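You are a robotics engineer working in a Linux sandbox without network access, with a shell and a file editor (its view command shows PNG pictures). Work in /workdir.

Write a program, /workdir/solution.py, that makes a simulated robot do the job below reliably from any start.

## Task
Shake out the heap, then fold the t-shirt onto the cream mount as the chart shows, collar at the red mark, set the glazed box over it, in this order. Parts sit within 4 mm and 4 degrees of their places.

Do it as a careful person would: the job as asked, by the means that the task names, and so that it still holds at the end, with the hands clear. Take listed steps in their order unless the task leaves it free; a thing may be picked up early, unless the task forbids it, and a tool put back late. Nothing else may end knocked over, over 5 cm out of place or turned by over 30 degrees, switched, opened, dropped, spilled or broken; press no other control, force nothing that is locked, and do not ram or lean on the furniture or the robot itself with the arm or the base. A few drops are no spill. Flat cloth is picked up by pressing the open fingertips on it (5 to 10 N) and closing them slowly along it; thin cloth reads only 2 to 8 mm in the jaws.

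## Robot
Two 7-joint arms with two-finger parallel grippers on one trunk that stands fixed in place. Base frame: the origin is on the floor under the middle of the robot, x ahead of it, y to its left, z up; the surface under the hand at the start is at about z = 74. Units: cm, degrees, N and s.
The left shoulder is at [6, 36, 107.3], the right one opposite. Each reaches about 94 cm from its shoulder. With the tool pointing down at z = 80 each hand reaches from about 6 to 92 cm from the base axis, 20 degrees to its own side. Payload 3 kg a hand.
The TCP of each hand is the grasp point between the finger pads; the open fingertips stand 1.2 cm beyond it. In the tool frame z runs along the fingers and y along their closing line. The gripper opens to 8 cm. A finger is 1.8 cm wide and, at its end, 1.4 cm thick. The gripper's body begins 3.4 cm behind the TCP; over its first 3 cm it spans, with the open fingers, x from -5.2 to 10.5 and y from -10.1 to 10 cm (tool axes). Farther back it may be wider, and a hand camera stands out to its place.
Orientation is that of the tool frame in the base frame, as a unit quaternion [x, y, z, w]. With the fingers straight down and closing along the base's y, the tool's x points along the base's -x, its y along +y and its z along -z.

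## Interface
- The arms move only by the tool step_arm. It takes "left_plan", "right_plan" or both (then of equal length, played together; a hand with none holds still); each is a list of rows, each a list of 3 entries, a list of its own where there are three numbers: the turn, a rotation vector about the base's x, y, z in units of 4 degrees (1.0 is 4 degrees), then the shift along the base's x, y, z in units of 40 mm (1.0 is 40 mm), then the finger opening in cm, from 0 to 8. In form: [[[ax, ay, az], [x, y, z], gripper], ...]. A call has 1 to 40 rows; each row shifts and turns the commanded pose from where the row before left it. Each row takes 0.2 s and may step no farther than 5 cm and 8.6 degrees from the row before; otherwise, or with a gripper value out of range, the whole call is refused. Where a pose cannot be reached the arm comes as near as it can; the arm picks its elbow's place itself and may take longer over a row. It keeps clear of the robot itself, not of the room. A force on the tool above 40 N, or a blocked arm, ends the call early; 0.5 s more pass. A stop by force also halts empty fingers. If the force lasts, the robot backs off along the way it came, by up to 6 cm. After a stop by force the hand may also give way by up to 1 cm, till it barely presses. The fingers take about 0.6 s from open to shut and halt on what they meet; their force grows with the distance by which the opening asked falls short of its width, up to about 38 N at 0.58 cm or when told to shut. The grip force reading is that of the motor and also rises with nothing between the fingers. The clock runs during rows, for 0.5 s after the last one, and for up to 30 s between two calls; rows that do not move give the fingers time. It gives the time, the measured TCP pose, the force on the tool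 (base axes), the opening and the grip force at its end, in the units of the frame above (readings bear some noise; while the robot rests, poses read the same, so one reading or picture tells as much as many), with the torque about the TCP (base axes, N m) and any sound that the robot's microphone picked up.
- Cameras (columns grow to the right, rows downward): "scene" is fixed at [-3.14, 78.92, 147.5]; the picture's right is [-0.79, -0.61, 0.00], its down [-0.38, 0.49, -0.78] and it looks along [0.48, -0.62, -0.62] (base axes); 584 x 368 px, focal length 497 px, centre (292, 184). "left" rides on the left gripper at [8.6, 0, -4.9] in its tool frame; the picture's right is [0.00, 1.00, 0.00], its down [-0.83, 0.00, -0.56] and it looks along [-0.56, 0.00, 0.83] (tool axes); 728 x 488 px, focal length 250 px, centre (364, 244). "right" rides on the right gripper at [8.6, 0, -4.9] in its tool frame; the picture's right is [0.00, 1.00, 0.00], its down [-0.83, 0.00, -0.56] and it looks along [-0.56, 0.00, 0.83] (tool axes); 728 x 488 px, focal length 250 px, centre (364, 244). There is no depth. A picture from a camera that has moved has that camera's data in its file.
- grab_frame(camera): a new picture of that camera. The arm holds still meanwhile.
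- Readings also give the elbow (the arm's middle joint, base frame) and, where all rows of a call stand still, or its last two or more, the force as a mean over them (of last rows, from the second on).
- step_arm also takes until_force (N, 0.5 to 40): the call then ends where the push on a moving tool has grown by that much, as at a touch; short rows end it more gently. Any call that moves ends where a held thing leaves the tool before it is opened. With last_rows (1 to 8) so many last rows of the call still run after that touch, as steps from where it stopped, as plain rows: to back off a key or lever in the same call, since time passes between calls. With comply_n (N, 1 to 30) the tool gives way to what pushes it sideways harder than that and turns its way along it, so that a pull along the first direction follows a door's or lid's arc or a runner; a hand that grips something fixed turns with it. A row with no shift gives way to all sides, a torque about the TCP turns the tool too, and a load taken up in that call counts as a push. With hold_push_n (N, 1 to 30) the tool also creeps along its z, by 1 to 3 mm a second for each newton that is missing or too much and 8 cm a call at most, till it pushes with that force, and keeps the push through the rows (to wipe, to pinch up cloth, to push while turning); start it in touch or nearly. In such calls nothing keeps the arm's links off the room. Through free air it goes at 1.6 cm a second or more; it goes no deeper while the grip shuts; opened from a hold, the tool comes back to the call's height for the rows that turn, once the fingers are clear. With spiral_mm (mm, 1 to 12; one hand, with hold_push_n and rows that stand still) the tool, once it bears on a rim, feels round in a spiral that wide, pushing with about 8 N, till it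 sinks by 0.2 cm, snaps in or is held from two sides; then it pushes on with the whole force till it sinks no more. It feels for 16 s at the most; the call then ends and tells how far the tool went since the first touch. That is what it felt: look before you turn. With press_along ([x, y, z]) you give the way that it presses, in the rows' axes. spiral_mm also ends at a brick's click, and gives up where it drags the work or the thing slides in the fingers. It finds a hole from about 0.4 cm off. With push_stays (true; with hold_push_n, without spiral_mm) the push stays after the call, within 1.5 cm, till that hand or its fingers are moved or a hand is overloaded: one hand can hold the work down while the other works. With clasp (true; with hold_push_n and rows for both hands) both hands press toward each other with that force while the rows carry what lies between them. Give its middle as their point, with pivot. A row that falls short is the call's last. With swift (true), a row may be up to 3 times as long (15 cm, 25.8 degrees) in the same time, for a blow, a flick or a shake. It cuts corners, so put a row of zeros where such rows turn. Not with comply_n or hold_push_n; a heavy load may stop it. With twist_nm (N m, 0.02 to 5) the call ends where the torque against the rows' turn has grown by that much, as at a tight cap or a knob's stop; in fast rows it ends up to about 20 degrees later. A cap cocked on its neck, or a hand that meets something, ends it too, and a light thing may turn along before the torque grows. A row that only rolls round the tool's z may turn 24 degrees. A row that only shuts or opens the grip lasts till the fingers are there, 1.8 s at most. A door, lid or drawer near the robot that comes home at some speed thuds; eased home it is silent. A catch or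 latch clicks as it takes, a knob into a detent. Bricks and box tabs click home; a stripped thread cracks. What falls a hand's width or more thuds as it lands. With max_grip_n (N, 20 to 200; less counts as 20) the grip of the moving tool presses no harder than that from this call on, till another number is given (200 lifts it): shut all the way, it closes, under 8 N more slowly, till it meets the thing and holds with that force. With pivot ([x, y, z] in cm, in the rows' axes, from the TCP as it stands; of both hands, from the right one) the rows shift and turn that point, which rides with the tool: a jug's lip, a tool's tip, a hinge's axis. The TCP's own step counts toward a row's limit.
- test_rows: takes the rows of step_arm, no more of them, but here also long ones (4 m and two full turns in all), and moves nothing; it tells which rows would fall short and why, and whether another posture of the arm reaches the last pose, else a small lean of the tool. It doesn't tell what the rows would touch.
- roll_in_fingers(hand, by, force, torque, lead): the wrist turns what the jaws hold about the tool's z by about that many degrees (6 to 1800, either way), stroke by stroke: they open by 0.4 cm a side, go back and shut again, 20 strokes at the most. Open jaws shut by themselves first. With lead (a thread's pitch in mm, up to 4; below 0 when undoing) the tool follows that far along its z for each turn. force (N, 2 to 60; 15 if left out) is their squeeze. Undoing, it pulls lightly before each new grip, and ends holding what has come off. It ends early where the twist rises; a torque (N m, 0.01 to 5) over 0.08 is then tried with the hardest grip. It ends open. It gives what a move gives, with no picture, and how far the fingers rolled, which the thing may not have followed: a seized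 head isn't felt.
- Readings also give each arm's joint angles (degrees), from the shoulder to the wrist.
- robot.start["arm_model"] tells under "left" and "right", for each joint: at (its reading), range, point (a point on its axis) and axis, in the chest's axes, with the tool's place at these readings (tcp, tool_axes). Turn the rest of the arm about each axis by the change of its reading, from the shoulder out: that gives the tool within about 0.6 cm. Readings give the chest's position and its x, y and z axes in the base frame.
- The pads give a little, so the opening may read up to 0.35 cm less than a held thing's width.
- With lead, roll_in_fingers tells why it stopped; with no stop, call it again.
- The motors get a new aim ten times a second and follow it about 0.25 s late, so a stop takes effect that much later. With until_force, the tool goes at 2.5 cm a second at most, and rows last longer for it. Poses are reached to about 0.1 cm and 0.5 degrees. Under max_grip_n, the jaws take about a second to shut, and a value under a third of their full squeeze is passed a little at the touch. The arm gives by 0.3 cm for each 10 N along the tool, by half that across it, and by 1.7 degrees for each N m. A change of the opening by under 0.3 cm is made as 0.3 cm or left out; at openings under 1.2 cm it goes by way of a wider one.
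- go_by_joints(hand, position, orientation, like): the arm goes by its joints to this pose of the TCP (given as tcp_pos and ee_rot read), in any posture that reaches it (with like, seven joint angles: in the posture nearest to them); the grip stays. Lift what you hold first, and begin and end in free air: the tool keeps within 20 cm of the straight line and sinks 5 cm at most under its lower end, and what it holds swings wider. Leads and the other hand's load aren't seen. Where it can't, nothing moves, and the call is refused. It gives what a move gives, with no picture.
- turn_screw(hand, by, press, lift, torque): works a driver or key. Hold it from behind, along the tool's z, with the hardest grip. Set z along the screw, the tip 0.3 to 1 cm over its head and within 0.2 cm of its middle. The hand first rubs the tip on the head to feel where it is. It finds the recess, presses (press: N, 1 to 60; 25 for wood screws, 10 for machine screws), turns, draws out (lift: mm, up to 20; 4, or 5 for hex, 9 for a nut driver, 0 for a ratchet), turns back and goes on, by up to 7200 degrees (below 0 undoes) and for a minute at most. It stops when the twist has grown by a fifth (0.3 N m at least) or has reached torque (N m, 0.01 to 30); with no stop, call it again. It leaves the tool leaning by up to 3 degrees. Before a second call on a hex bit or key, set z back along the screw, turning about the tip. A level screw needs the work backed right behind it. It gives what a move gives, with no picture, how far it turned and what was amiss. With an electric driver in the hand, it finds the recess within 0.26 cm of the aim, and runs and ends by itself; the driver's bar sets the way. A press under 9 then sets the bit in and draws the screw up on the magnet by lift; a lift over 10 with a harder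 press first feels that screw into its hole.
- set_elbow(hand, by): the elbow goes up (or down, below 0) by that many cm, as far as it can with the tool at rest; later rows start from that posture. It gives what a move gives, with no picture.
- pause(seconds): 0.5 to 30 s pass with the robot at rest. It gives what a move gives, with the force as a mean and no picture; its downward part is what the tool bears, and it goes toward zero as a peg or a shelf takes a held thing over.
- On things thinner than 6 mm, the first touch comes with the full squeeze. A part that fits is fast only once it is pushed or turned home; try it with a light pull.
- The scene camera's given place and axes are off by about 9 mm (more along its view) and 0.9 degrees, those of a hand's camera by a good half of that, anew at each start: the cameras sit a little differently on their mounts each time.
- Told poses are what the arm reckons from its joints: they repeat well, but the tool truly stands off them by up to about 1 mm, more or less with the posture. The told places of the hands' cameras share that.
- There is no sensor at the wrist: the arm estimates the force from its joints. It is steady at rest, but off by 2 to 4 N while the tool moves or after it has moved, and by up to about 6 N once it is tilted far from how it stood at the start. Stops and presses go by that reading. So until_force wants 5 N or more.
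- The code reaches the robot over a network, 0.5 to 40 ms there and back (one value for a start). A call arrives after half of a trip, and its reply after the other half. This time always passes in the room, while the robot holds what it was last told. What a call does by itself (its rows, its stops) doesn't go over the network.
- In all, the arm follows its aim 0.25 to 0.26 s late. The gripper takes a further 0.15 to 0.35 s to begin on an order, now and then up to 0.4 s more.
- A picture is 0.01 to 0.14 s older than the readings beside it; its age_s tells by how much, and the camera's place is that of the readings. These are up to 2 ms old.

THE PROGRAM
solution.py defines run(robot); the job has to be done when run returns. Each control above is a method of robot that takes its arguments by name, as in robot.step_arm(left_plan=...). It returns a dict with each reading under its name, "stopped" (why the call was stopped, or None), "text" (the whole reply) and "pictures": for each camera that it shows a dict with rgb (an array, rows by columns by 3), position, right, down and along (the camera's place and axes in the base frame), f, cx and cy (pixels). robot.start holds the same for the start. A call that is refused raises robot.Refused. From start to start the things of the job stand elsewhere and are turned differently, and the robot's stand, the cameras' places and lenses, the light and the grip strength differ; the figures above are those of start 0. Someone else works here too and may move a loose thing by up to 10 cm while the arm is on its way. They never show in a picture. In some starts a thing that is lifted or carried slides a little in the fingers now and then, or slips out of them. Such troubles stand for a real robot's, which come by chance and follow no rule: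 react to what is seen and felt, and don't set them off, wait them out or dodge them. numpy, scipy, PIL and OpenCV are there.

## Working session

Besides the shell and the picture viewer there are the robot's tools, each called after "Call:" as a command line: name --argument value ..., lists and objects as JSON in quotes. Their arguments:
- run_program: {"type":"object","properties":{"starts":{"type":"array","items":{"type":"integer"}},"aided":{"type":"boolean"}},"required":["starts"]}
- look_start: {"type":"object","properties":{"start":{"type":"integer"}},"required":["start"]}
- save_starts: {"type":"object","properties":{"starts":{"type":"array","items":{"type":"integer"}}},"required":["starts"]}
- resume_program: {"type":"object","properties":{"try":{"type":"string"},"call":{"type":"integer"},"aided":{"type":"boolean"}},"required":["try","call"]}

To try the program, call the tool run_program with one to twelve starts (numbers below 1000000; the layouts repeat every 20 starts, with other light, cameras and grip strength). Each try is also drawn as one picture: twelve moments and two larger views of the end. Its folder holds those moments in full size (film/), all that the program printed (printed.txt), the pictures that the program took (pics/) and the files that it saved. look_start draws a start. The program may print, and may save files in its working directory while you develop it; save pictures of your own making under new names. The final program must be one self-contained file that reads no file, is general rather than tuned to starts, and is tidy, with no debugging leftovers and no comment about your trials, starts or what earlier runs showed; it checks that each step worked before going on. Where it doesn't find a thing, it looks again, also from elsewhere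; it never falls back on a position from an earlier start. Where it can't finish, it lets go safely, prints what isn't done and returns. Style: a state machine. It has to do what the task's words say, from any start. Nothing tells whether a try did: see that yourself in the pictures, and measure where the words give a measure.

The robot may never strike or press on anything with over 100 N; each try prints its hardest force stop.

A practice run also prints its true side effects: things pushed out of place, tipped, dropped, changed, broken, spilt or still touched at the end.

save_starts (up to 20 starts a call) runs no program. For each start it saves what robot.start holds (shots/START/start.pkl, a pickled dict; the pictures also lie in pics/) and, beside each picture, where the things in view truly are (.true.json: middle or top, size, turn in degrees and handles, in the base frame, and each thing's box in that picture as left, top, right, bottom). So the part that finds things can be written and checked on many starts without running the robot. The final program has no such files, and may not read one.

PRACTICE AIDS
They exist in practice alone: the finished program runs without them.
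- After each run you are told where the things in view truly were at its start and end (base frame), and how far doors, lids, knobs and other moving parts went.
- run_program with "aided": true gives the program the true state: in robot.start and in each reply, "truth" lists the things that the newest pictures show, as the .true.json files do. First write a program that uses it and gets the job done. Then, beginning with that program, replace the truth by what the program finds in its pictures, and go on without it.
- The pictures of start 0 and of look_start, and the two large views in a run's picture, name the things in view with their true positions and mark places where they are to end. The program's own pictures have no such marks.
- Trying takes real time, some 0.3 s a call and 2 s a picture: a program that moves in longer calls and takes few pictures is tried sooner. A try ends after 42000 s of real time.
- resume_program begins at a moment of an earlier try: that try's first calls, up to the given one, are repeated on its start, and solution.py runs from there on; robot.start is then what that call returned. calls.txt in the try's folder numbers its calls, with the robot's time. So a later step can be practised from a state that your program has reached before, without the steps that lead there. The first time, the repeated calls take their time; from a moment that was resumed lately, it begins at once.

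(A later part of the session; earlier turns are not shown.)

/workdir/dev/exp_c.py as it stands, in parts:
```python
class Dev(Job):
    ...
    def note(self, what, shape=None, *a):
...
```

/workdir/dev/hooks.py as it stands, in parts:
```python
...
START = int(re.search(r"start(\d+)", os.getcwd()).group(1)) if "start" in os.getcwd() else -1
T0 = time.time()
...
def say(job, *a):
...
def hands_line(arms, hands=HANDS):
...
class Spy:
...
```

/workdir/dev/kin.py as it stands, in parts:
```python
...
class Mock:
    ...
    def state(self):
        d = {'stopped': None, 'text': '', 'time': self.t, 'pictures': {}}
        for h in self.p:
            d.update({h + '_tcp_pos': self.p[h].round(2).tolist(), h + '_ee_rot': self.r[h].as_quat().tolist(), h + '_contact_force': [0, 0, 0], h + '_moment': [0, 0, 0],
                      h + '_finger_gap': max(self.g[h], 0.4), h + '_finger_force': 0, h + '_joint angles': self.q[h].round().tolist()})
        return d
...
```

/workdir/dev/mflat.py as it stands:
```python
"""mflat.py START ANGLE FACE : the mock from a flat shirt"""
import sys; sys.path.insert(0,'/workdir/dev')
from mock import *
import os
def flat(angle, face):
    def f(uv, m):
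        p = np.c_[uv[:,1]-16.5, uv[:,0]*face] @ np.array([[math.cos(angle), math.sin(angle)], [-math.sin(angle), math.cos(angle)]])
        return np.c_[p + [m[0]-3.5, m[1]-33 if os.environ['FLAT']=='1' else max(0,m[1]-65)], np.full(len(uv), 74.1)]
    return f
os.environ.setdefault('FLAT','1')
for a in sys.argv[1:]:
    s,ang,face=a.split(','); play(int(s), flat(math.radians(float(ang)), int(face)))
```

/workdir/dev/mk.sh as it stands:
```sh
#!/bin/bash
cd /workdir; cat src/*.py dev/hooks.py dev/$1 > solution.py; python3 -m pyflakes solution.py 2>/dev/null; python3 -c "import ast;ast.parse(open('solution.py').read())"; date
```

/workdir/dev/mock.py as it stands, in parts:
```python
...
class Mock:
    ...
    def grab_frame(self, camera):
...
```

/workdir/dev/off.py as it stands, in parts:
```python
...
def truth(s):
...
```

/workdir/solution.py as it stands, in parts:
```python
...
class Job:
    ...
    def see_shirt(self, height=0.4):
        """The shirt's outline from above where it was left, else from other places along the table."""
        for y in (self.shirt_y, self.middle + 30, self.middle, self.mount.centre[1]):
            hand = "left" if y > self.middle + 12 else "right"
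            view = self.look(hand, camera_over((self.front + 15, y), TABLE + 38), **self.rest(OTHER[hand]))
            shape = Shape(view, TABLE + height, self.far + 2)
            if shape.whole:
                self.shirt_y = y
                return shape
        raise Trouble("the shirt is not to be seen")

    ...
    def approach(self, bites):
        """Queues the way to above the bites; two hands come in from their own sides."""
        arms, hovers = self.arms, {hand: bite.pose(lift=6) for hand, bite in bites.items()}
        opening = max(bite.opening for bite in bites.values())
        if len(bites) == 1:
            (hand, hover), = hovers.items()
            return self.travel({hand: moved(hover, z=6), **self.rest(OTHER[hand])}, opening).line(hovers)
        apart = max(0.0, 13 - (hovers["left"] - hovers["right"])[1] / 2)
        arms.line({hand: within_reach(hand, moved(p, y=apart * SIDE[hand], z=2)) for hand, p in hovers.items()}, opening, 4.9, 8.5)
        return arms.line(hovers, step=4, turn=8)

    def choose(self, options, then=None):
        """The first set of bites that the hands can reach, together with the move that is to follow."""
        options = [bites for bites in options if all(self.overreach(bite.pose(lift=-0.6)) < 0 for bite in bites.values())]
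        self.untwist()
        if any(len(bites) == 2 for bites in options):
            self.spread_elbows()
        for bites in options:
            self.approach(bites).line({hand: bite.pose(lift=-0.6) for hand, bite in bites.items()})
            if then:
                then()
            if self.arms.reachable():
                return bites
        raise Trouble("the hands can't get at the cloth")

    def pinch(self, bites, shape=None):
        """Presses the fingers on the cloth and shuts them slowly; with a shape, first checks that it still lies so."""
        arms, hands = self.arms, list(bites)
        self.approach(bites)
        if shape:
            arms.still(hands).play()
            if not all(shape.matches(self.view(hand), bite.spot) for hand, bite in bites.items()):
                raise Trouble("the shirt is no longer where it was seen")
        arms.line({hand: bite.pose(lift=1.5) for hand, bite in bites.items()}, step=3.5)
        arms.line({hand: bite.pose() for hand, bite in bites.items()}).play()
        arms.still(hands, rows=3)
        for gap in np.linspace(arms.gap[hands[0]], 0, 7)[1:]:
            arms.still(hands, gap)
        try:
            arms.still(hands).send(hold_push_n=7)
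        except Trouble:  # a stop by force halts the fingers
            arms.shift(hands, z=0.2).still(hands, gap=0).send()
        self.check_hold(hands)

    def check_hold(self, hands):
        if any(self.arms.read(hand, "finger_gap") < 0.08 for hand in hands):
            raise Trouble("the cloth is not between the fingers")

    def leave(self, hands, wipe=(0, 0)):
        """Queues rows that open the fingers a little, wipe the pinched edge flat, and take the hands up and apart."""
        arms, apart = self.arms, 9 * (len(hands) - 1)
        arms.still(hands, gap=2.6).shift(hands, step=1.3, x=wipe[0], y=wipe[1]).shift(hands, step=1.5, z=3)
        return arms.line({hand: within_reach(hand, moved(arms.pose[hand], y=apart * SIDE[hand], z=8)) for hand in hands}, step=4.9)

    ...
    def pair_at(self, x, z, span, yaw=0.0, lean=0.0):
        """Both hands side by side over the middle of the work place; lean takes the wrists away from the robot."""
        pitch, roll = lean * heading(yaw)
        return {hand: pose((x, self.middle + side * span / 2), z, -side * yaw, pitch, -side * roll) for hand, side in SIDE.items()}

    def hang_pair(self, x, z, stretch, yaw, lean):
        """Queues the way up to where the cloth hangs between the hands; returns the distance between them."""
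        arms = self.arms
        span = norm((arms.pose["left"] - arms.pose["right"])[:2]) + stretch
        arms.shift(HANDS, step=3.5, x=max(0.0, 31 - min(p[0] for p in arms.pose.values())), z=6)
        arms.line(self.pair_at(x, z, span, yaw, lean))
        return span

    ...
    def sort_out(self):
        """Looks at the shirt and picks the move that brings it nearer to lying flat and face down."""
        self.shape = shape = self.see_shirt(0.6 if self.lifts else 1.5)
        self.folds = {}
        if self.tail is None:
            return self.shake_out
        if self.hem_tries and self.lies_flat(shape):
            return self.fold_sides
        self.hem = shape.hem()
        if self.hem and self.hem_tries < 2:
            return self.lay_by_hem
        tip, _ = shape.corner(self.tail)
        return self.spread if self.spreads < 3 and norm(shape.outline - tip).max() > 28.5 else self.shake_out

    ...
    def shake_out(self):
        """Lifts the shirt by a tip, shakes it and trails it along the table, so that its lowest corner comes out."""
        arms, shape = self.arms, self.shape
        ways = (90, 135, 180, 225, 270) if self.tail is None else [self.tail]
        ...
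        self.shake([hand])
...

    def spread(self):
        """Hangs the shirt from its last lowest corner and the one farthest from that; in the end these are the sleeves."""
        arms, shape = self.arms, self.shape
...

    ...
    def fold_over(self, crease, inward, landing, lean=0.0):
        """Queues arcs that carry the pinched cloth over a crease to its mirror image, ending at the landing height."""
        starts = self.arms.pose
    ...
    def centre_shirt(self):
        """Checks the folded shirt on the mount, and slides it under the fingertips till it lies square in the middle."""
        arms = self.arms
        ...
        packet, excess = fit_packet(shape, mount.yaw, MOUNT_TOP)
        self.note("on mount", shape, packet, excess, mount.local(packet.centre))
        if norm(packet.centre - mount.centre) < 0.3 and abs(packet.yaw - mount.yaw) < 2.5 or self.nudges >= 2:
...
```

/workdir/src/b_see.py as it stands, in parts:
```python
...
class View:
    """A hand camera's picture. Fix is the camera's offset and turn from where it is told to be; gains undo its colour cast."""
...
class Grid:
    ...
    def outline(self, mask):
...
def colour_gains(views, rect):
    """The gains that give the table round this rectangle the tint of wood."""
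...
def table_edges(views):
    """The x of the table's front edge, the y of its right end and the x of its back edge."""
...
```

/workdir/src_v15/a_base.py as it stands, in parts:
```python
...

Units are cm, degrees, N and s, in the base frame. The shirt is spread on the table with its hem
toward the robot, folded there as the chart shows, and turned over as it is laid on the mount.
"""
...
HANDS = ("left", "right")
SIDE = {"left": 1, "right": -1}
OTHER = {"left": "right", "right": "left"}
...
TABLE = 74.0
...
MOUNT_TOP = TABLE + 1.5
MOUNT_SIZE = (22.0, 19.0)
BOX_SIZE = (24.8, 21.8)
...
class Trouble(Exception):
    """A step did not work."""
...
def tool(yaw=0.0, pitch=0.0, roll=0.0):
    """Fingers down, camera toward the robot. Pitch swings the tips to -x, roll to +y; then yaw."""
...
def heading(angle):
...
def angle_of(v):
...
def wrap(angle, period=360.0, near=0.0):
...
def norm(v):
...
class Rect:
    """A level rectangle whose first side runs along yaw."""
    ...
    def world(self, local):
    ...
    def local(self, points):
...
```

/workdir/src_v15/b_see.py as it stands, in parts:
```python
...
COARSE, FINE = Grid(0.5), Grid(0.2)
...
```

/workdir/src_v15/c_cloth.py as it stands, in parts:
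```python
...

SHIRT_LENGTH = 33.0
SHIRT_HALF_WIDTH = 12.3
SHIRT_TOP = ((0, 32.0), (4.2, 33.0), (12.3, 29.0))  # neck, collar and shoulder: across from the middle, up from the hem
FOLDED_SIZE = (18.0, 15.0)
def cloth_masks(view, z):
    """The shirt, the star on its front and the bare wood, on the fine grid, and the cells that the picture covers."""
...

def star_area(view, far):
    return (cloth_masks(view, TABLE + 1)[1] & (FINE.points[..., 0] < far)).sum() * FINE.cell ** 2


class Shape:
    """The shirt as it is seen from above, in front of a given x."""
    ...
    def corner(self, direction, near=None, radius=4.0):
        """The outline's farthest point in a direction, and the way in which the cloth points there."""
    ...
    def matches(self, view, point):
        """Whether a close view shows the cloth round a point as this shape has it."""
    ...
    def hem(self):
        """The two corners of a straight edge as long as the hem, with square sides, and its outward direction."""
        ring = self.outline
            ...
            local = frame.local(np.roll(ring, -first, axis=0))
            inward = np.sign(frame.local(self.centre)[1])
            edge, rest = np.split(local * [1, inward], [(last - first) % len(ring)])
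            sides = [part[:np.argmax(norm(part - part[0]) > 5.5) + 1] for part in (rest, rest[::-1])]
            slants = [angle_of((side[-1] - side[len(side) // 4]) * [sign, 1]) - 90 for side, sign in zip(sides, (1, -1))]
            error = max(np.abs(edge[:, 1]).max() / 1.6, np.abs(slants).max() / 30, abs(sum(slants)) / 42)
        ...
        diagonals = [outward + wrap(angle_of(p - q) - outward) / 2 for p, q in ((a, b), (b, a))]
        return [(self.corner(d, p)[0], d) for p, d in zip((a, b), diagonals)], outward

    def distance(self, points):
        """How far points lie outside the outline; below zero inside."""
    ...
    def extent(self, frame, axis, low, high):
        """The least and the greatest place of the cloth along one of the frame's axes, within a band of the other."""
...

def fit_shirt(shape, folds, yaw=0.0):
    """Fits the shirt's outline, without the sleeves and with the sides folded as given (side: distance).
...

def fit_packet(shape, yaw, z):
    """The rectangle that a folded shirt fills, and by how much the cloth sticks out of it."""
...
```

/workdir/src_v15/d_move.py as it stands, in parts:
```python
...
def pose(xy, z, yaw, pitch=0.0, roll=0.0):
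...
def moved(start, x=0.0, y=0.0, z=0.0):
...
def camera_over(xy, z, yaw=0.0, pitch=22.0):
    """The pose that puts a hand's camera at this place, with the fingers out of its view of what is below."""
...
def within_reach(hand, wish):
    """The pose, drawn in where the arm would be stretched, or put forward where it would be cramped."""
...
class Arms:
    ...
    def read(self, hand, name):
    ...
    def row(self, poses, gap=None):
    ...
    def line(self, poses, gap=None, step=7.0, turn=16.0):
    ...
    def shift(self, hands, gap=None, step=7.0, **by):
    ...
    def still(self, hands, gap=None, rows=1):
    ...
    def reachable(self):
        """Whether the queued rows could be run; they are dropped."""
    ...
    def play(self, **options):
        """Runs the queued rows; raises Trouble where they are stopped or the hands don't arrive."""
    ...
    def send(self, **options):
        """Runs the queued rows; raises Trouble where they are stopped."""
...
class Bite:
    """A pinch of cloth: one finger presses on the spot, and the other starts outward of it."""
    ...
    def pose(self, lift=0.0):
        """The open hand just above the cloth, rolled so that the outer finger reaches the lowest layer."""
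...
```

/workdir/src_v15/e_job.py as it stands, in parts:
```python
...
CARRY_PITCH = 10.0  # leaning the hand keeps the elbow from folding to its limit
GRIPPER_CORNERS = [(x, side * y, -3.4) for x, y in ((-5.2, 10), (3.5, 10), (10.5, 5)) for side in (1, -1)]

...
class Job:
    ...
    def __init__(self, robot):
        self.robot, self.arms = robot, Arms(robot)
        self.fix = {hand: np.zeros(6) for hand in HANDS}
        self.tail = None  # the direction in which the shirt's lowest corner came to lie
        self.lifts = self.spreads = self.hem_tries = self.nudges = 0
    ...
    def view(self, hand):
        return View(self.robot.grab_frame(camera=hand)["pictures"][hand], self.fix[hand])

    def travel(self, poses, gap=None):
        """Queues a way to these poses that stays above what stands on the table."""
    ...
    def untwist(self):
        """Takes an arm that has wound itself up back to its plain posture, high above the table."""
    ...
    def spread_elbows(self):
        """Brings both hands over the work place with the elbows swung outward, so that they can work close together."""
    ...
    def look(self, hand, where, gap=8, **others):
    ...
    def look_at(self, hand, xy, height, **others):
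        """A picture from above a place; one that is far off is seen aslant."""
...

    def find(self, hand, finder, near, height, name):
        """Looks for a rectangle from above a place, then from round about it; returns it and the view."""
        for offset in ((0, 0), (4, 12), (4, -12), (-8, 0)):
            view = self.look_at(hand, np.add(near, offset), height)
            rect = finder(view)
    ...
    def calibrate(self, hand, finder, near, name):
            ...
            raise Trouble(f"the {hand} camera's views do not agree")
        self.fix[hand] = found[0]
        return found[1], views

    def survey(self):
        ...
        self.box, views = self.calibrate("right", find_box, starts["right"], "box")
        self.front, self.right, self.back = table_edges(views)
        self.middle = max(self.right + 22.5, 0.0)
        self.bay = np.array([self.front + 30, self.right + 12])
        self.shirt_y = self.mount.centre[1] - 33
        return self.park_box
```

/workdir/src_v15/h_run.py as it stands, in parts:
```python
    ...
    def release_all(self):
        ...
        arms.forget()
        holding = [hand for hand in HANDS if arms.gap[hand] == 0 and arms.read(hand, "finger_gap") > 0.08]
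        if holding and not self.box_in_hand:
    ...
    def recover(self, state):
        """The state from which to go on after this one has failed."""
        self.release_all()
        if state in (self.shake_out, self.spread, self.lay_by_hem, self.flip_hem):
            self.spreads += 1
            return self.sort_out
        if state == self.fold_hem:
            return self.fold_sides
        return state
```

```bash
cd /workdir; python3 - <<'E'
import re
def sub(path, old, new, n=1):
    s=open(path).read(); assert s.count(old)>=1, (path, old); open(path,'w').write(s.replace(old,new) if n==0 else s.replace(old,new,n))
sub('src/a_base.py','''The shirt is spread on the table with its hem
toward the robot, folded there as the chart shows, and turned over as it is laid on the mount.''','''The shirt is spread face down on the table, with
its collar toward the robot. Its sides are folded in, and its upper half is turned over onto the
lower one, which leaves it face up as the chart shows. Then it is drawn onto the mount.''')
c='src/c_cloth.py'
sub(c,'''SHIRT_LENGTH = 33.0
SHIRT_HALF_WIDTH = 12.3
SHIRT_TOP = ((0, 32.0), (4.2, 33.0), (12.3, 29.0))''','''SHIRT_HALF_WIDTH = 12.3
SHIRT_TOP = ((0, 33.1), (4.2, 34.1), (12.3, 30.1))''')
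sub(c,'''def star_area(view, far):
    return (cloth_masks(view, TABLE + 1)[1] & (FINE.points[..., 0] < far)).sum() * FINE.cell ** 2


''','')
sub(c,'''"""The two corners of a straight edge as long as the hem, with square sides, and its outward direction."""''','''"""The corners and the outward direction of a near edge that is straight, as long as the hem and has square sides."""''')
sub(c,'''            inward = np.sign(frame.local(self.centre)[1])
''','''            inward = np.sign(frame.local(self.centre)[1])
            if abs(wrap(frame.yaw + 90 * inward)) > 50:
                continue
''')
sub(c,'''        return [(self.corner(d, p)[0], d) for p, d in zip((a, b), diagonals)], outward''','''        return [self.corner(d, p)[0] for p, d in zip((a, b), diagonals)], outward''')
s=open(c).read()
i=s.index('def fit_shirt'); j=s.index('def fit_packet')
s=s[:i]+'''def fit_shirt(shape, folds, front):
    """Fits the outline of a shirt whose collar is toward the robot, without its sleeves; folds are side: distance.

    Returns its frame (origin at the middle of the hem, first axis toward the collar), by how much
    it falls short in length, and the misfit of the top, of the sides and of the hem.
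    """
    halves = {side: folds.get(side, SHIRT_HALF_WIDTH) for side in (1, -1)}
    across = np.arange(1.0 - min(halves[-1], 11), min(halves[1], 11) - 0.9, 0.5)
    top = np.column_stack([np.interp(np.abs(across), *zip(*SHIRT_TOP)), across])
    hem = np.column_stack([np.zeros_like(across), across])
    sides = np.array([(v, side * half) for side, half in halves.items() for v in np.arange(4, 28 if side in folds else 15, 0.5)])
    weights = np.where(np.abs(sides[:, 1]) < SHIRT_HALF_WIDTH, 0.4, 1.0)

    def parts(p):
        frame = Rect(p[:2], p[2], (0, 0), TABLE)
        points = frame.world(top - [p[3], 0])
        points[:, 0] = np.maximum(points[:, 0], front - 1)  # what hangs over the table's edge looks shorter
        on_top = shape.distance(points)
        on_top = np.where(points[:, 0] > front - 1, on_top, np.maximum(on_top, 0))
        return on_top, shape.distance(frame.world(sides)), shape.distance(frame.world(hem))

    def errors(p):
        on_top, on_sides, on_hem = parts(p)
        return np.concatenate([0.6 * on_top, weights * on_sides, 0.6 * on_hem, [0.1 * p[3]]])

    p = [*(shape.centre + [17, (halves[1] - halves[-1]) * 0.65]), 180.0, 0.0]
    for scale in (2.0, 0.5):
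        p = least_squares(errors, p, loss="soft_l1", f_scale=scale, x_scale=[1, 1, 4, 1]).x
    return Rect(p[:2], p[2], (0, 0), TABLE), p[3], [np.percentile(np.abs(part), 85) for part in parts(p)]


'''+s[j:]
open(c,'w').write(s)

e='src/e_job.py'
sub(e,'''GRIPPER_CORNERS = [(x, side * y, -3.4) for x, y in ((-5.2, 10), (3.5, 10), (10.5, 5)) for side in (1, -1)]''',
'''GRIPPER_BODY = [(x, y, -3.4) for x, half in ((-5.2, 10), (3.5, 10), (10.5, 5)) for y in np.linspace(-half, half, 21)]
LENGTHWISE = 0  # the shirt was laid with its collar toward the robot''')
sub(e,'''        self.fix = {hand: np.zeros(6) for hand in HANDS}
''','''        self.fix, self.gains = {hand: np.zeros(6) for hand in HANDS}, {hand: 1.0 for hand in HANDS}
''')
sub(e,'''["pictures"][hand], self.fix[hand])''','''["pictures"][hand], self.fix[hand], self.gains[hand])''')
sub(e,'''        self.fix[hand] = found[0]
        return found[1], views
''','''        self.fix[hand], rect = found
        self.gains[hand] = self.gains[hand] * colour_gains(views, rect)
        return rect, [View(view.picture, self.fix[hand], self.gains[hand]) for view in views]
''')
sub(e,'''        self.front, self.right, self.back = table_edges(views)
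''','''        self.front, self.right, self.back = table_edges(views)
        if not (self.front < self.mount.centre[0] - 8 and self.back > self.front + 55 and self.right < self.box.centre[1] - 6):
            raise Trouble("the table's edges are not to be seen")
''')
E
cat > src/f_shirt.py <<'E'

    # ---- handling cloth

    def rest(self, hand):
        return {hand: pose((self.front + 22, self.middle + 44 * SIDE[hand]), TABLE + 30, 0)}

    def see_shirt(self, height=0.4):
        """The shirt's outline from above where it was left, else from other places along the table."""
        for y in (self.shirt_y, self.middle + 30, self.middle, self.mount.centre[1]):
            hand = "left" if y > self.middle + 12 else "right"
            view = self.look(hand, camera_over((self.front + 15, y), TABLE + 38), **self.rest(OTHER[hand]))
            shape = Shape(view, TABLE + height, self.far + 2)
            if shape.whole:
                self.shirt_y = y
                return shape
        raise Trouble("the shirt is not to be seen")

    def overreach(self, *poses):
        """By how much a hand in these poses would reach into the chart or the parked box."""
        x, y, z = np.vstack([where[:3] + tool(*where[3:]).apply(GRIPPER_BODY) for where in poses]).T
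        limit = self.far + 0.36 * (z - TABLE)
        at_box = (z < self.box.z + 0.6) & (y < self.box.centre[1] + BOX_SIZE[0] / 2 + 2)
        limit = np.where(at_box, np.minimum(limit, self.box.centre[0] - BOX_SIZE[1] / 2), limit)
        return np.where(y < self.mount.centre[1] - 4, x + 1.0 - limit, -100.0).max()

    def drawn_in(self, bite):
        """The bite, moved toward the robot where the hand would otherwise reach too far."""
        return replace(bite, spot=bite.spot - [max(0.0, self.overreach(bite.pose(lift=-0.6))), 0])

    def approach(self, bites):
        """Queues the way to above the bites; two hands come in from their own sides."""
        arms, hovers = self.arms, {hand: bite.pose(lift=6) for hand, bite in bites.items()}
        opening = max(bite.opening for bite in bites.values())
        if len(bites) == 1:
            (hand, hover), = hovers.items()
            return self.travel({hand: moved(hover, z=6), **self.rest(OTHER[hand])}, opening).line(hovers)
        apart = max(0.0, 13 - (hovers["left"] - hovers["right"])[1] / 2)
        arms.line({hand: within_reach(hand, moved(p, y=apart * SIDE[hand], z=2)) for hand, p in hovers.items()}, opening, 4.9, 8.5)
        return arms.line(hovers, step=4, turn=8)

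    def choose(self, options, then=None):
        """The first set of bites that the hands can reach, together with the move that is to follow."""
        options = [bites for bites in options if self.overreach(*(bite.pose(lift=-0.6) for bite in bites.values())) < 0.1]
        self.untwist()
        if any(len(bites) == 2 for bites in options):
            self.spread_elbows()
        for bites in options:
            self.approach(bites).line({hand: bite.pose(lift=-0.6) for hand, bite in bites.items()})
            if then:
                then()
            if self.arms.reachable():
                return bites
        raise Trouble("the hands can't get at the cloth")

    def pinch(self, bites, shape=None):
        """Presses the fingers on the cloth and shuts them slowly; with a shape, first checks that it still lies so."""
        arms, hands = self.arms, list(bites)
        self.approach(bites)
        if shape:
            arms.still(hands).play()
            if not all(shape.matches(self.view(hand), bite.spot) for hand, bite in bites.items()):
                raise Trouble("the shirt is no longer where it was seen")
        arms.line({hand: bite.pose(lift=1.5) for hand, bite in bites.items()}, step=3.5)
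        arms.line({hand: bite.pose() for hand, bite in bites.items()}).play()
        arms.still(hands, rows=3)
        for gap in np.linspace(arms.gap[hands[0]], 0, (6 if shape else self.ROWS) + 1)[1:]:
            arms.still(hands, gap)
        try:
            arms.still(hands).send(hold_push_n=7)
        except Trouble:  # a stop by force halts the fingers
            arms.shift(hands, z=0.2).still(hands, gap=0).send()
        for _ in range(3):
            if any(arms.read(hand, "finger_force") < 12 and arms.read(hand, "finger_gap") > 0.08 for hand in hands):
                arms.still(hands, gap=0).send()
        self.check_hold(hands)

    def check_hold(self, hands):
        if any(self.arms.read(hand, "finger_gap") < 0.08 for hand in hands):
            raise Trouble("the cloth is not between the fingers")

    def leave(self, hands, wipe=(0, 0), opening=2.6):
        """Queues rows that open the fingers a little, wipe the pinched edge flat, and take the hands up and apart."""
        arms, apart = self.arms, 9 * (len(hands) - 1)
        arms.still(hands, gap=opening).shift(hands, step=1.3, x=wipe[0], y=wipe[1]).shift(hands, step=1.5, z=3)
        return arms.line({hand: within_reach(hand, moved(arms.pose[hand], y=apart * SIDE[hand], z=8)) for hand in hands}, step=4.9)

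    def let_go(self, hands, wipe=(0, 0), opening=2.6):
        self.check_hold(hands)
        self.leave(hands, wipe, opening).send()

    def shake(self, hands):
        self.arms.still(hands)
        for way in (5, -10, 10, -5):
            self.arms.row({hand: moved(self.arms.pose[hand], z=way) for hand in hands})
        self.arms.still(hands).play()
        self.check_hold(hands)

    def loose_bites(self, hand, tip, pointing):
        """Ways to pinch up a tip of the cloth, with what each costs in straying from the best one."""
        spot = tip - 3.2 * heading(pointing)
        spot[0] = max(spot[0], self.front + 2)
        on_mount = (np.abs(self.mount.local(spot)) < np.array(MOUNT_SIZE) / 2 + 4).all()
        for yaw in (0, 45, 90, 135):
            outward = wrap(90 - yaw * SIDE[hand], 180, pointing)
            bite = self.drawn_in(Bite(spot, outward, -yaw * SIDE[hand], opening=4.5, floor=MOUNT_TOP if on_mount else TABLE))
            yield abs(outward - pointing) + 0.4 * yaw + 20 * norm(bite.spot - spot), bite

    def pair_at(self, x, z, span, yaw=0.0, lean=0.0):
        """Both hands side by side over the middle of the work place; lean takes the wrists away from the robot."""
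        pitch, roll = lean * heading(yaw)
        return {hand: pose((x, self.middle + side * span / 2), z, -side * yaw, pitch, -side * roll) for hand, side in SIDE.items()}

    def farthest_pair(self, limit, *rest):
        """The pair of poses at this x, or as far out as the chart and the box allow."""
        return self.pair_at(limit - max(0.0, self.overreach(*self.pair_at(limit, *rest).values())), *rest)

    def hang_pair(self, x, z, stretch, yaw, lean):
        """Queues the way up to where the cloth hangs between the hands; returns the distance between them."""
        arms = self.arms
        span = norm((arms.pose["left"] - arms.pose["right"])[:2]) + stretch
        arms.shift(HANDS, step=3.5, x=max(0.0, 31 - min(p[0] for p in arms.pose.values())), z=6)
        arms.line(self.pair_at(x, z, span, yaw, lean))
        return span

    # ---- spreading the shirt

    def sort_out(self):
        """Looks at the shirt and picks the move that brings it nearer to lying flat and face down."""
        self.shape = shape = self.see_shirt(0.6 if self.lifts else 1.5)
        self.folds = {}
        if self.tail is None:
            return self.shake_out
        if self.tail == LENGTHWISE:
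            if self.lies_flat(shape):
                return self.turn_over if shape.star > 2 else self.fold_sides
            self.tips = [shape.corner(250), shape.corner(110)]
        else:
            self.hem = shape.hem()
            if self.hem and self.hem_tries < 2:
                return self.lay_by_hem
            tip = shape.corner(self.tail)
            other = shape.outline[norm(shape.outline - tip[0]).argmax()]
            self.tips = sorted([tip, shape.corner(angle_of(other - tip[0]), other)], key=lambda corner: corner[0][1])
        return self.spread if self.spreads < 3 and norm(self.tips[0][0] - self.tips[1][0]) > 28 else self.shake_out

    def lies_flat(self, shape):
        self.frame, short, misfit = fit_shirt(shape, {}, self.front)
        sleeves = shape.extent(self.frame, 1, 17, 34)
        return (max(misfit) < 1.5 and abs(short) < 2.5 and abs(self.frame.yaw - 180) < 12
                and min(-sleeves[0], sleeves[1]) > SHIRT_HALF_WIDTH + 1.4)

    def shake_out(self):
        """Lifts the shirt by a tip, shakes it and trails it along the table, so that its lowest corner comes out."""
        arms, shape = self.arms, self.shape
        ways = [self.tail] if self.tail else (90, 135, 180, 225, 270)
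        tip, pointing = max((shape.corner(way) for way in ways), key=lambda corner: norm(corner[0] - shape.centre))
        hand = "left" if tip[1] > self.middle else "right"
        options = sorted(self.loose_bites(hand, tip, pointing), key=lambda option: option[0])
        self.pinch(self.choose({hand: bite} for _, bite in options))
        side, x = SIDE[hand], self.front + 17
        self.lifts, self.spreads, self.hem_tries, self.tail = self.lifts + 1, 0, 0, 90 * side
        arms.line({hand: moved(arms.pose[hand], x=0.3 * (x - arms.pose[hand][0]), z=12)}, step=4)
        arms.line({hand: pose((x, self.middle + 22 * side), TABLE + 45, -60 * side, 15)})
        self.shake([hand])
        self.shirt_y = self.middle
        arms.shift([hand], z=-4).line({hand: pose((x, self.middle - 18 * side), TABLE + 2.5, -90 * side)}, step=5.5).play()
        self.let_go([hand])
        return self.sort_out

    def spread(self):
        """Hangs the shirt from its last lowest corner and the one farthest from that; in the end these are the sleeves."""
        arms, (right, left) = self.arms, self.tips
        options = sorted(product(self.loose_bites("left", *left), self.loose_bites("right", *right)), key=lambda o: o[0][0] + o[1][0])
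        self.spreads += 1

        def hang():
            return self.hang_pair(self.front + 16, TABLE + 37, 1.2, 0, 10)

        self.pinch(self.choose(({"left": a, "right": b} for (_, a), (_, b) in options), hang))
        self.lifts, self.hem_tries, self.tail, span = self.lifts + 1, 0, 180, hang()
        self.shake(HANDS)
        self.shirt_y = self.middle
        arms.line(self.pair_at(self.front + 2, TABLE + 28, span, lean=25)).still(HANDS)
        arms.line(self.farthest_pair(self.front + 28.5, TABLE + 2.5, span, 0, 5), step=4.5).play()
        self.let_go(HANDS)
        return self.sort_out

    def hem_bites(self, depth):
        corners, outward = self.hem
        corners = sorted(corners, key=lambda tip: -tip[1])
        for hand, tip, other in zip(HANDS, corners, corners[::-1]):
            along = wrap(angle_of(tip - other), near=outward)
            spot = tip - depth * heading(outward) - 1.5 * heading(along)
            spot[0] = max(spot[0], self.front + 1.3)
            yield hand, Bite(spot, outward, -90 * SIDE[hand], opening=depth + 1.2)

    def lay_by_hem(self):
        """Hangs the shirt from its hem, shakes it and lays it away from the robot."""
        arms, yaw = self.arms, 90
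        self.hem_tries += 1

        def hang():
            return self.hang_pair(self.front + 13, TABLE + 39, 0.7, yaw, 15)

        def lay(span):
            end = self.farthest_pair(self.front + 32, TABLE + 2.3, span, yaw, -18)
            start = end["left"][0] - self.RUN
            arms.line(self.pair_at(start, TABLE + 36, span, yaw, 25), step=4).still(HANDS)
            arms.line(self.pair_at(start + self.SLANT, TABLE + 25, span, yaw, 22), step=4)
            return arms.line(end, step=4)

        self.pinch(self.choose((dict(self.hem_bites(depth)) for depth in (2.5, 4)), lambda: lay(hang())))
        self.lifts, self.spreads, self.tail, span = self.lifts + 1, 0, LENGTHWISE, hang()
        self.shake(HANDS)
        lay(span).play()
        self.let_go(HANDS)
        return self.sort_out

    def side_bites(self, side):
        """Ways to take one side of the flat shirt: one hand at the sleeve's tip, the other at the hem's corner."""
        shape, frame = self.shape, self.frame
        outward, own = frame.yaw + 90 * side, "right" if side > 0 else "left"

        def spot(v, depth):
            return frame.world((v, shape.extent(frame, 1, v - 1, v + 1)[side > 0] - side * depth))

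        tip = shape.corner(outward, frame.world((24, side * 18)), 9)[0]
        sleeve = Bite(spot(np.clip(frame.local(tip)[0], 22.5, 26), 2.8), outward, 0, opening=3.6)
        for hand, lean in product((own, OTHER[own]), (10, 17, 3)):
            yield {hand: sleeve, OTHER[hand]: self.drawn_in(Bite(spot(2.0, 2.3), outward, 0, lean, 3.6))}

    def turn_over(self):
        """The shirt lies face up: lifts it by its left side and lays it down toward the right."""
        arms, frame = self.arms, self.frame

        def turn():
            held = {hand: frame.local(p) * [-1, -1] - [0, 1.8] for hand, p in arms.pose.items()}
            far = max(arms.pose.values(), key=lambda p: p[0])
            x = self.front + 31 - max(0.0, self.overreach(pose((self.front + 31, self.middle), TABLE + 2, 0, far[4])))
            x -= max(v for v, _ in held.values())
            arms.shift(HANDS, step=3.5, z=5)
            arms.line({hand: pose((x + v, self.middle + 21), TABLE + 21 + u, 0, 12) for hand, (v, u) in held.items()}, step=5.5)
            return arms.still(HANDS).line({hand: pose((x + v, self.middle - 2 - u), TABLE + 2.1, 0, far[4] if v > -12 else 0)
                                           for hand, (v, u) in held.items()}, step=4)

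        self.pinch(self.choose(self.side_bites(-1), lambda: turn() and self.leave(HANDS, (0, -2.5))), self.shape)
        self.lifts += 1
        turn().play()
        self.let_go(HANDS, (0, -2.5))
        return self.sort_out

    # ---- folding

    def fold_over(self, crease, inward, landing, lean=0.0):
        """Queues arcs that carry the pinched cloth over a crease to its mirror image, ending at the landing height."""
        starts = self.arms.pose
        radii = {hand: (crease - start[:2]) @ heading(inward) for hand, start in starts.items()}
        rows = max(8, math.ceil(1.1 * max(radii.values())))
        for share in np.arange(1, rows + 1) / rows:
            cos, sin = heading(180 * share)
            self.arms.row({hand: starts[hand] + [*(radius * max(2 * share, 1 - cos) * heading(inward)),
                                                 0.8 * radius * sin + (landing - starts[hand][2]) * min(1, 3 * share),
                                                 0, 0, SIDE[hand] * lean * max(0.0, 2 * share - 1)]
                           for hand, radius in radii.items()})
        return self.arms

    def fold_sides(self):
        """Folds one side in with its sleeve, the better spread one first."""
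        self.shape = shape = self.see_shirt()
        self.frame, short, misfit = frame, _, _ = fit_shirt(shape, self.folds, self.front)
        self.note("sides", shape, frame, short, misfit, shape.extent(frame, 1, 17, 34))
        if max(misfit) > 2.2 or abs(short) > 3:
            return self.sort_out
        if len(self.folds) == 2:
            return self.fold_top
        side = -next(iter(self.folds)) if self.folds else 1 if sum(shape.extent(frame, 1, 17, 34)) > 0 else -1
        outward, half = heading(frame.yaw + 90 * side), FOLDED_SIZE[1] / 2
        pull = 0.0 if self.folds else self.PULL  # draws the other sleeve's tip out from under it

        def fold():
            if pull:
                self.arms.shift(HANDS, step=1.5, x=pull * outward[0], y=pull * outward[1], z=0.7)
            crease = frame.world((0, side * (half + SHUT_DRAG + pull)))
            return self.fold_over(crease, angle_of(-outward), TABLE + 2.1 + 0.3 * len(self.folds))

        self.pinch(self.choose(self.side_bites(side), lambda: fold() and self.leave(HANDS, -3 * outward)), shape)
        self.folds[side] = half
        fold().play()
        self.let_go(HANDS, -3 * outward)
        return self.fold_sides

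    def fold_top(self):
        """Turns the upper half over onto the lower one; the hands lean back as they land, to stay clear of the chart."""
        arms, shape, frame = self.arms, self.shape, self.frame
        low, high = shape.extent(frame, 1, 26, 29)
        inward, shoulders = -heading(frame.yaw), np.interp(6, *zip(*SHIRT_TOP))

        def bites(gap, lean):
            for hand, side in SIDE.items():
                across = (low + high) / 2 - side * gap / 2
                v = min(shape.extent(frame, 0, across - 1, across + 1)[1] - 2.6, frame.world((0, across))[0] - self.front - 1.3)
                yield hand, Bite(frame.world((v, across)), frame.yaw, -90 * side, -lean, layers=3)

        def fold():
            crease, landing = frame.world((shoulders / 2 + 2.2, 0)), TABLE + 3.3
            ends = [p + [*(2 * ((crease - p[:2]) @ inward) * inward), landing - p[2], 0, 0, 18 * SIDE[hand]] for hand, p in arms.pose.items()]
            return self.fold_over(crease - inward * max(0.0, self.overreach(*ends)) / 2, frame.yaw + 180, landing, 18)

        def wipe():
            return inward * np.clip(-self.overreach(*arms.pose.values()), 0, 2)

        gap = np.clip(high - low - 3, 11, 12.5)
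        options = (dict(bites(gap + wider, lean)) for wider, lean in ((0, 8), (0.7, 5), (0, 13), (1.2, 9)))
        self.pinch(self.choose(options, lambda: fold() and self.leave(HANDS, wipe())), shape)
        fold().play()
        self.let_go(HANDS, wipe())
        return self.carry_shirt

    def carry_shirt(self):
        """Draws the folded shirt by its edge along the table and up onto the mount."""
        arms, depth = self.arms, 3.0
        self.mount = self.find("left", find_mount, self.mount.centre, 31, "mount", **self.rest("right"))[0]
        mount = replace(self.mount, yaw=wrap(self.mount.yaw, 180))
        shape = self.see_shirt(1.2)
        packet, excess = fit_packet(shape, 0, TABLE)
        self.note("packet", shape, packet, excess)
        if np.abs(np.subtract(packet.size, FOLDED_SIZE)).max() > 6:
            return self.sort_out
        if self.CARRY < 2:
            lift, held = (3.6, 5.6)[self.CARRY], np.array([0.5, packet.size[1] / 2 - depth])
            self.pinch(self.choose([{"left": Bite(packet.world(held), packet.yaw + 90, 0, opening=4.6, layers=7)}]), shape)
            goal = mount.world(held)
            arms.line({"left": pose((goal[0], packet.centre[1] + 22), TABLE + lift, mount.yaw)}, step=2)
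            arms.line({"left": pose(goal - (0, 24), TABLE + lift + 0.8, mount.yaw)}, step=2.5).play()
            self.note("on the way")
            arms.line({"left": pose(goal - (0, 12), TABLE + lift + 1.5, mount.yaw)}, step=1.5).play()
            self.note("on the step")
            arms.line({"left": pose(goal + (0, 0.6), MOUNT_TOP + 3.2, mount.yaw)}, step=1.5)
            arms.line({"left": pose(goal, MOUNT_TOP + 2.0, mount.yaw)}, step=0.7).play()
        else:
            held, lift = packet.size[0] / 2 - depth, 4.2
            self.pinch(self.choose([{"left": Bite(packet.world((-held, 0)), packet.yaw + 180, -90, opening=4.6, layers=7)}]), shape)
            axle, lead = mount.world((2.5, 0)), held + 2.5
            start = arms.pose["left"]
            for share in np.linspace(0, 1, 12)[1:]:
                y = start[1] + 30 * share
                arms.row({"left": pose((np.interp(share, [0, 0.3, 1], [start[0], start[0] - 1, axle[0]]), y), TABLE + np.interp(share, [0, 0.2], [2.5, lift]),
                                       np.interp(share, [0, 0.85], [start[3], -180]))})
            arms.line({"left": pose(axle + (0, lead - 24), TABLE + lift + 0.8, -180)}, step=2.5).play()
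            self.note("on the way")
            arms.line({"left": pose(axle + (0, lead - 12), TABLE + lift + 1.5, -180)}, step=1.5)
            arms.line({"left": pose(axle + (0, lead), MOUNT_TOP + 3.0, -180)}, step=1.5).play()
            self.note("on the step")
            for angle in np.linspace(90, 180, 14)[1:]:
                arms.row({"left": pose(axle + lead * heading(angle), MOUNT_TOP + 2.4, angle - 270)})
            arms.shift(["left"], z=-0.4).play()
        self.shirt_y, self.nudges = mount.centre[1], 0
        self.let_go(["left"], opening=5)
        return self.centre_shirt

    def centre_shirt(self):
        """Checks the folded shirt on the mount, and slides it under the fingertips till it lies square in the middle."""
        arms = self.arms
        self.mount, view = self.find("left", find_mount, self.mount.centre, 31, "mount")
        mount = replace(self.mount, yaw=wrap(self.mount.yaw, 180))
        shape = Shape(view, MOUNT_TOP + 1.2, mount.centre[0] + 15)
        packet, excess = fit_packet(shape, mount.yaw, MOUNT_TOP)
        self.note("on mount", shape, packet, excess, mount.local(packet.centre))
        if norm(packet.centre - mount.centre) < 0.3 and abs(packet.yaw - mount.yaw) < 2.5 or self.nudges >= 3:
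            return self.fetch_box
        self.nudges += 1
        self.travel({"left": pose(packet.centre, MOUNT_TOP + 3.6, packet.yaw)}, gap=8).play()
        arms.still(["left"], rows=5).line({"left": pose(mount.centre, arms.pose["left"][2], mount.yaw)}, step=0.4, turn=2.5)
        arms.still(["left"]).send(hold_push_n=self.PRESS)
        arms.shift(["left"], step=2, z=4).play()
        return self.centre_shirt
E
python3 - <<'E'
def sub(path, old, new, n=1):
    s=open(path).read(); assert s.count(old)>=1, (path, old); open(path,'w').write(s.replace(old,new) if n==0 else s.replace(old,new,n))
e='/workdir/src/e_job.py'
sub(e,'LENGTHWISE = 0','SHUT_DRAG = 1.65  # shutting fingers draw the whole shirt along by this much\nLENGTHWISE = 0')
sub(e,'def find(self, hand, finder, near, height, name):','def find(self, hand, finder, near, height, name, **others):')
sub(e,'view = self.look_at(hand, np.add(near, offset), height)','view = self.look_at(hand, np.add(near, offset), height, **others)')
h='/workdir/src/h_run.py'
sub(h,'''        if state in (self.shake_out, self.spread, self.lay_by_hem, self.flip_hem):
            self.spreads += 1
            return self.sort_out
        if state == self.fold_hem:
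            return self.fold_sides''','''        if state in (self.shake_out, self.spread, self.lay_by_hem, self.turn_over):
            self.spreads += 1
            return self.sort_out
        if state == self.fold_top:
            return self.fold_sides''')
E
cat dev/kin.py | head -80
```

```text
"""Offline arm model and a mock robot for dry runs."""
import pickle, numpy as np
from scipy.spatial.transform import Rotation as Rot
S = pickle.load(open('/workdir/shots/0/start.pkl', 'rb'))
M = S['arm_model']; CH = np.array([0, 0, 107.3])

def fk(h, q):
    m = M[h]; R = np.eye(3); t = np.zeros(3); pts = []; axs = []
    for a, p, q0, qi in zip(m['axis'], m['point'], m['at'], q):
        a = np.array(a); p = np.array(p)
        pts.append(R @ p + t + CH); axs.append(R @ a)
        Ri = Rot.from_rotvec(a / np.linalg.norm(a) * np.radians(qi - q0)).as_matrix()
        t = R @ (p - Ri @ p) + t; R = R @ Ri
    return R @ np.array(m['tcp']) + t + CH, R @ np.array(m['tool_axes']).T, np.array(pts), np.array(axs)

def ik(h, p, R, q, iters=30):
    q = np.array(q, float); rng = np.array(M[h]['range'])
    for _ in range(iters):
        x, Rx, pts, axs = fk(h, q)
        e = np.r_[p - x, 20 * Rot.from_matrix(R @ Rx.T).as_rotvec()]
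        if np.linalg.norm(e) < 0.02: break
        J = np.vstack([np.cross(axs, x - pts).T, 20 * axs.T])
        mid = rng.mean(1); half = (rng[:, 1] - rng[:, 0]) / 2
        w = 1 - 0.97 * np.abs((q - mid) / half) ** 6
        Jw = J * w
        Jp = Jw.T @ np.linalg.inv(Jw @ Jw.T + 4 * np.eye(6))
        dq = w * (Jp @ e)
        g = -((q - mid) / half) ** 5 * 0.03; g[2] += -0.002 * np.radians(q[2])
        dq += g - w * (Jp @ (J @ g))
        q = np.clip(q + np.degrees(np.clip(dq, -0.2, 0.2)), rng[:, 0], rng[:, 1])
    x, Rx, pts, axs = fk(h, q)
    return q, np.linalg.norm(p - x), np.degrees(Rot.from_matrix(R @ Rx.T).magnitude()), pts


class Mock:
    """Kinematic stand-in: follows rows, reports IK misses; truth comes from a callback."""
    class Refused(Exception): pass
    def __init__(self, s, truth=None, picture=None, verbose=True):
        import json, copy
        self.start = pickle.load(open(f'/workdir/shots/{s % 20}/start.pkl', 'rb'))
        T = {}
        for c in ('scene', 'left', 'right'):
            for t in json.load(open(f'/workdir/shots/{s % 20}/pics/000_{c}.true.json'))['things']: T[t['name']] = t
        self.T = T; self.truth = truth; self.picture = picture; self.t = 0.0
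        self.p = {h: np.array(self.start[h + '_tcp_pos']) for h in ('left', 'right')}
        self.r = {h: Rot.from_quat(self.start[h + '_ee_rot']) for h in self.p}
        self.q = {h: np.array(self.start[h + '_joint angles']) for h in self.p}
        self.g = {h: 8.0 for h in self.p}; self.calls = 0
    def state(self):
        d = {'stopped': None, 'text': '', 'time': self.t, 'pictures': {}}
        for h in self.p:
            d.update({h + '_tcp_pos': self.p[h].round(2).tolist(), h + '_ee_rot': self.r[h].as_quat().tolist(), h + '_contact_force': [0, 0, 0], h + '_moment': [0, 0, 0],
                      h + '_finger_gap': max(self.g[h], 0.4), h + '_finger_force': 0, h + '_joint angles': self.q[h].round().tolist()})
        return d
    def step_arm(self, left_plan=None, right_plan=None, swift=False, **kw):
        plans = {h: p for h, p in (('left', left_plan), ('right', right_plan)) if p}
        assert plans and len({len(p) for p in plans.values()}) == 1
        assert not (swift and 'hold_push_n' in kw)
        n = len(next(iter(plans.values()))); assert 1 <= n <= 40; self.calls += 1
        for i in range(n):
            for h, p in plans.items():
                a, s, g = p[i]; k = 3 if swift else 1
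                assert np.linalg.norm(a) * 4 <= 8.6 * k and np.linalg.norm(s) * 4 <= 5 * k and 0 <= g <= 8, (h, p[i])
                self.p[h] = self.p[h] + 4 * np.array(s); self.r[h] = Rot.from_rotvec(4 * np.array(a), degrees=True) * self.r[h]; self.g[h] = g
                self.q[h], e, an, pts = ik(h, self.p[h], self.r[h].as_matrix(), self.q[h], 12)
                if e > 0.5 or an > 2: print('      IK miss', h, self.p[h].round(1), round(e, 1), round(an), self.q[h].round())
            self.t += 0.2
        self.t += 0.5
        return self.state()
    def pause(self, seconds):
        self.t += seconds; return self.state()
    def grab_frame(self, camera):
        return {'stopped': None, 'truth': self.truth(self) if self.truth else list(self.T.values()), 'pictures': {camera: self.picture(self, camera)} if self.picture else {}}
```

```bash
cd /workdir; cat > dev/exp_c.py <<'E'


class Dev(Job):
    V = START // 20 if START >= 0 else 0
    ROWS = (6, 4)[V % 2]
    RUN, SLANT = ((31, 10), (32, 3))[V // 2 % 2]
    PULL = (0.0, 6.0)[V // 4 % 2]
    CARRY = V % 3
    PRESS = (5, 3)[V % 2]

    def note(self, what, shape=None, *a):
        f = lambda v: "(%.1f %.1f y%.1f s%.1fx%.1f)" % (*v.centre, v.yaw, *v.size) if isinstance(v, Rect) else str(np.round(v, 1).tolist())
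        if shape is None:
            self.robot.grab_frame(camera="scene"); self.view("left")
            return
        say(self, " ", what, "#%d A%.0f star%.0f" % (self.robot.calls, shape.area, shape.star), *map(f, a), "top", (truth("shirt") or {}).get("top_z"))

    def lies_flat(self, shape):
        frame, short, misfit = fit_shirt(shape, {}, self.front)
        self.note("flat?", shape, frame, short, misfit, shape.extent(frame, 1, 17, 34))
        return super().lies_flat(shape)

    def check_hold(self, hands):
        if self.tail == LENGTHWISE:
            for h in hands: self.view(h)
            if self.arms.pose[hands[0]][2] > 100: self.robot.grab_frame(camera="scene")
        super().check_hold(hands)


def run(robot):
    job = Dev(Spy(robot))
    state, troubles = job.survey, 0
    while state:
        if os.environ.get("FLAT") and state == job.sort_out and not job.lifts: job.tail, job.shirt_y, job.lifts = int(os.environ.get("TAIL", 0)), job.middle, 1
        name = state.__name__
        job.robot.log.write("STATE %s\n" % name)
        try:
            state = state()
            if name in ("shake_out", "spread"): print(name[:2], end=" ")
            elif name not in ("sort_out", "park_box", "survey", "fold_sides", "centre_shirt"): say(job, name, "#%d" % job.robot.calls)
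        except Trouble as e:
            say(job, "TROUBLE", name, "#%d" % job.robot.calls, str(e)[:110])
            job.robot.log.write("TROUBLE %s %s\n" % (e, hands_line(job.arms)))
            troubles += 1
            if troubles > 5 or "box" in name and "no longer" not in str(e):
                job.view("left"); job.view("right")
                return
            try:
                state = job.recover(state)
            except Trouble as e:
                say(job, "no recovery", e)
                return
        if job.lifts > 14 or time.time() - T0 > 6300 and state and state.__name__ in ("shake_out", "spread") or time.time() - T0 > 9000 and state and state.__name__ in ("lay_by_hem", "turn_over", "fold_sides"):
            say(job, "out of time")
            return
E
dev/mk.sh exp_c.py; cd dev; (FLAT=2 python3 mflat.py 0,180,1 100,180,-1; ) 2>&1 | tail -60 &
FLAT=2 TAIL=180 python3 mflat.py 47,0,1  2>&1 | tail -40; wait
```

```text
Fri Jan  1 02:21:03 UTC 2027
t=69.3 w=3 lay_by_hem #56
t=71.2 w=4   flat? #58 A693 star6 (51.7 0.0 y180.0 s0.0x0.0) 7.1 [1.4, 0.6, 0.6] [-18.6, 18.2] top 76.1
sp t=124.1 w=6 lay_by_hem #91
t=126.0 w=6   flat? #93 A655 star6 (51.7 -0.0 y180.6 s0.0x0.0) 7.2 [1.4, 0.6, 0.4] [-14.9, 15.1] top 75.6
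sp t=179.3 w=9 lay_by_hem #126
t=181.2 w=9   flat? #128 A665 star14 (52.0 -0.5 y179.9 s0.0x0.0) 5.8 [0.5, 0.6, 0.8] [-16.8, 13.0] top 76.3
sp t=234.3 w=12 lay_by_hem #161
t=236.2 w=12   flat? #163 A694 star14 (51.9 0.2 y180.9 s0.0x0.0) 7.2 [1.2, 0.5, 0.6] [-18.6, 18.3] top 76.1
sp t=289.1 w=15 lay_by_hem #196
t=291.0 w=15   flat? #198 A693 star13 (51.8 -0.0 y179.9 s0.0x0.0) 7.1 [1.3, 0.5, 0.6] [-18.2, 18.4] top 76.1
sp t=343.9 w=18 lay_by_hem #231
t=345.8 w=18   flat? #233 A672 star8 (51.8 0.3 y181.1 s0.0x0.0) 7.1 [1.3, 0.5, 0.6] [-18.6, 14.6] top 75.9
sp t=399.1 w=21 lay_by_hem #266
t=401.0 w=21   flat? #268 A672 star6 (51.5 0.0 y180.1 s0.0x0.0) 7.2 [1.4, 0.5, 0.6] [-15.2, 18.2] top 76.1
sp t=425.7 w=22 out of time
== mock 47 sim 426 s, awake 154 s, real 23 s, calls 268 [70.57, -19.0, 77.61] -179.9 [44.  58.5 75. ]
t=41.6 w=2   flat? #39 A841 star0 (56.7 -0.0 y179.9 s0.0x0.0) 1.6 [0.1, 0.5, 0.0] [-18.6, 18.6] top 74.1
t=42.5 w=2   sides #41 A855 star0 (56.9 0.0 y179.9 s0.0x0.0) 1.3 [0.1, 0.3, 0.0] [-18.8, 18.8] top 74.1
t=66.9 w=3   sides #61 A634 star0 (57.4 -1.8 y177.3 s0.0x0.0) 1.5 [0.4, 0.9, 0.4] [-18.2, 6.9] top 76.1
t=90.9 w=4   sides #81 A479 star0 (57.3 -0.5 y179.9 s0.0x0.0) 1.7 [0.5, 0.7, 0.3] [-8.0, 7.1] top 76.1
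t=115.4 w=6 fold_top #99
t=119.6 w=6   packet #103 A272 star5 (48.7 0.3 y-4.8 s15.5x17.8) 2.0 top 76.1
t=140.0 w=8 carry_shirt #121
t=141.1 w=8   on mount #123 A298 star7 (45.3 53.8 y57.1 s18.3x17.5) 3.5 [1.3, -4.7] top 78.3
t=153.5 w=8   on mount #128 A299 star7 (45.4 53.7 y57.4 s18.3x17.2) 3.5 [1.4, -4.8] top 78.3
t=165.9 w=9   on mount #133 A298 star7 (45.3 53.8 y57.5 s18.2x17.5) 3.6 [1.3, -4.7] top 78.3
t=178.5 w=9   on mount #138 A299 star7 (45.3 53.8 y57.1 s18.3x17.5) 3.5 [1.3, -4.7] top 78.3
t=193.9 w=9 fetch_box #146
t=227.1 w=10 set_box #161
   seated? [44.   58.49] -0.19 [82.33 81.97 82.19 81.83]
t=230.4 w=10 check_box #167
== mock 0 sim 230 s, awake 37 s, real 11 s, calls 163 [44.02, 58.57, 78.63] -90.2 [44.  58.5 75. ]
t=41.6 w=2   flat? #39 A841 star14 (56.7 0.0 y179.9 s0.0x0.0) 1.6 [0.1, 0.5, 0.0] [-18.6, 18.6] top 74.1
t=66.5 w=3 turn_over #60
t=68.8 w=4   flat? #62 A842 star0 (58.1 -2.7 y174.2 s0.0x0.0) 1.5 [0.2, 0.4, 0.2] [-18.7, 17.7] top 74.1
t=69.7 w=4   sides #64 A851 star0 (58.2 -2.7 y174.1 s0.0x0.0) 1.4 [0.1, 0.4, 0.2] [-18.7, 17.8] top 74.1
t=94.7 w=5   sides #84 A686 star0 (59.3 4.1 y175.8 s0.0x0.0) 1.6 [0.3, 0.5, 0.3] [-7.8, 18.8] top 76.2
t=118.5 w=6   sides #104 A518 star0 (59.2 3.8 y175.4 s0.0x0.0) 1.9 [0.2, 0.9, 0.3] [-7.8, 7.6] top 76.2
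t=142.8 w=7 fold_top #122
t=147.0 w=8   packet #126 A295 star3 (50.6 4.1 y-6.4 s16.0x16.9) 3.0 top 76.1
t=169.4 w=10 carry_shirt #144
t=171.3 w=10   on mount #146 A130 star0 (44.7 57.5 y-34.4 s15.3x7.6) 2.6 [0.7, -1.0] top 78.2
t=181.7 w=10   on mount #151 A129 star0 (44.7 57.5 y-33.9 s15.3x7.6) 2.6 [0.7, -1.0] top 78.2
t=192.1 w=10   on mount #156 A129 star0 (44.7 57.5 y-33.7 s15.3x7.6) 2.6 [0.7, -0.9] top 78.2
t=202.5 w=11   on mount #161 A130 star0 (44.7 57.5 y-33.5 s15.3x7.6) 2.6 [0.7, -1.0] top 78.2
t=217.9 w=11 fetch_box #169
t=251.1 w=12 set_box #184
   seated? [43.98 58.5 ] -0.24 [82.34 81.98 82.2  81.84]
t=254.4 w=12 check_box #190
== mock 100 sim 254 s, awake 49 s, real 13 s, calls 182 [44.01, 58.58, 78.63] -90.2 [44.  58.5 75. ]
```

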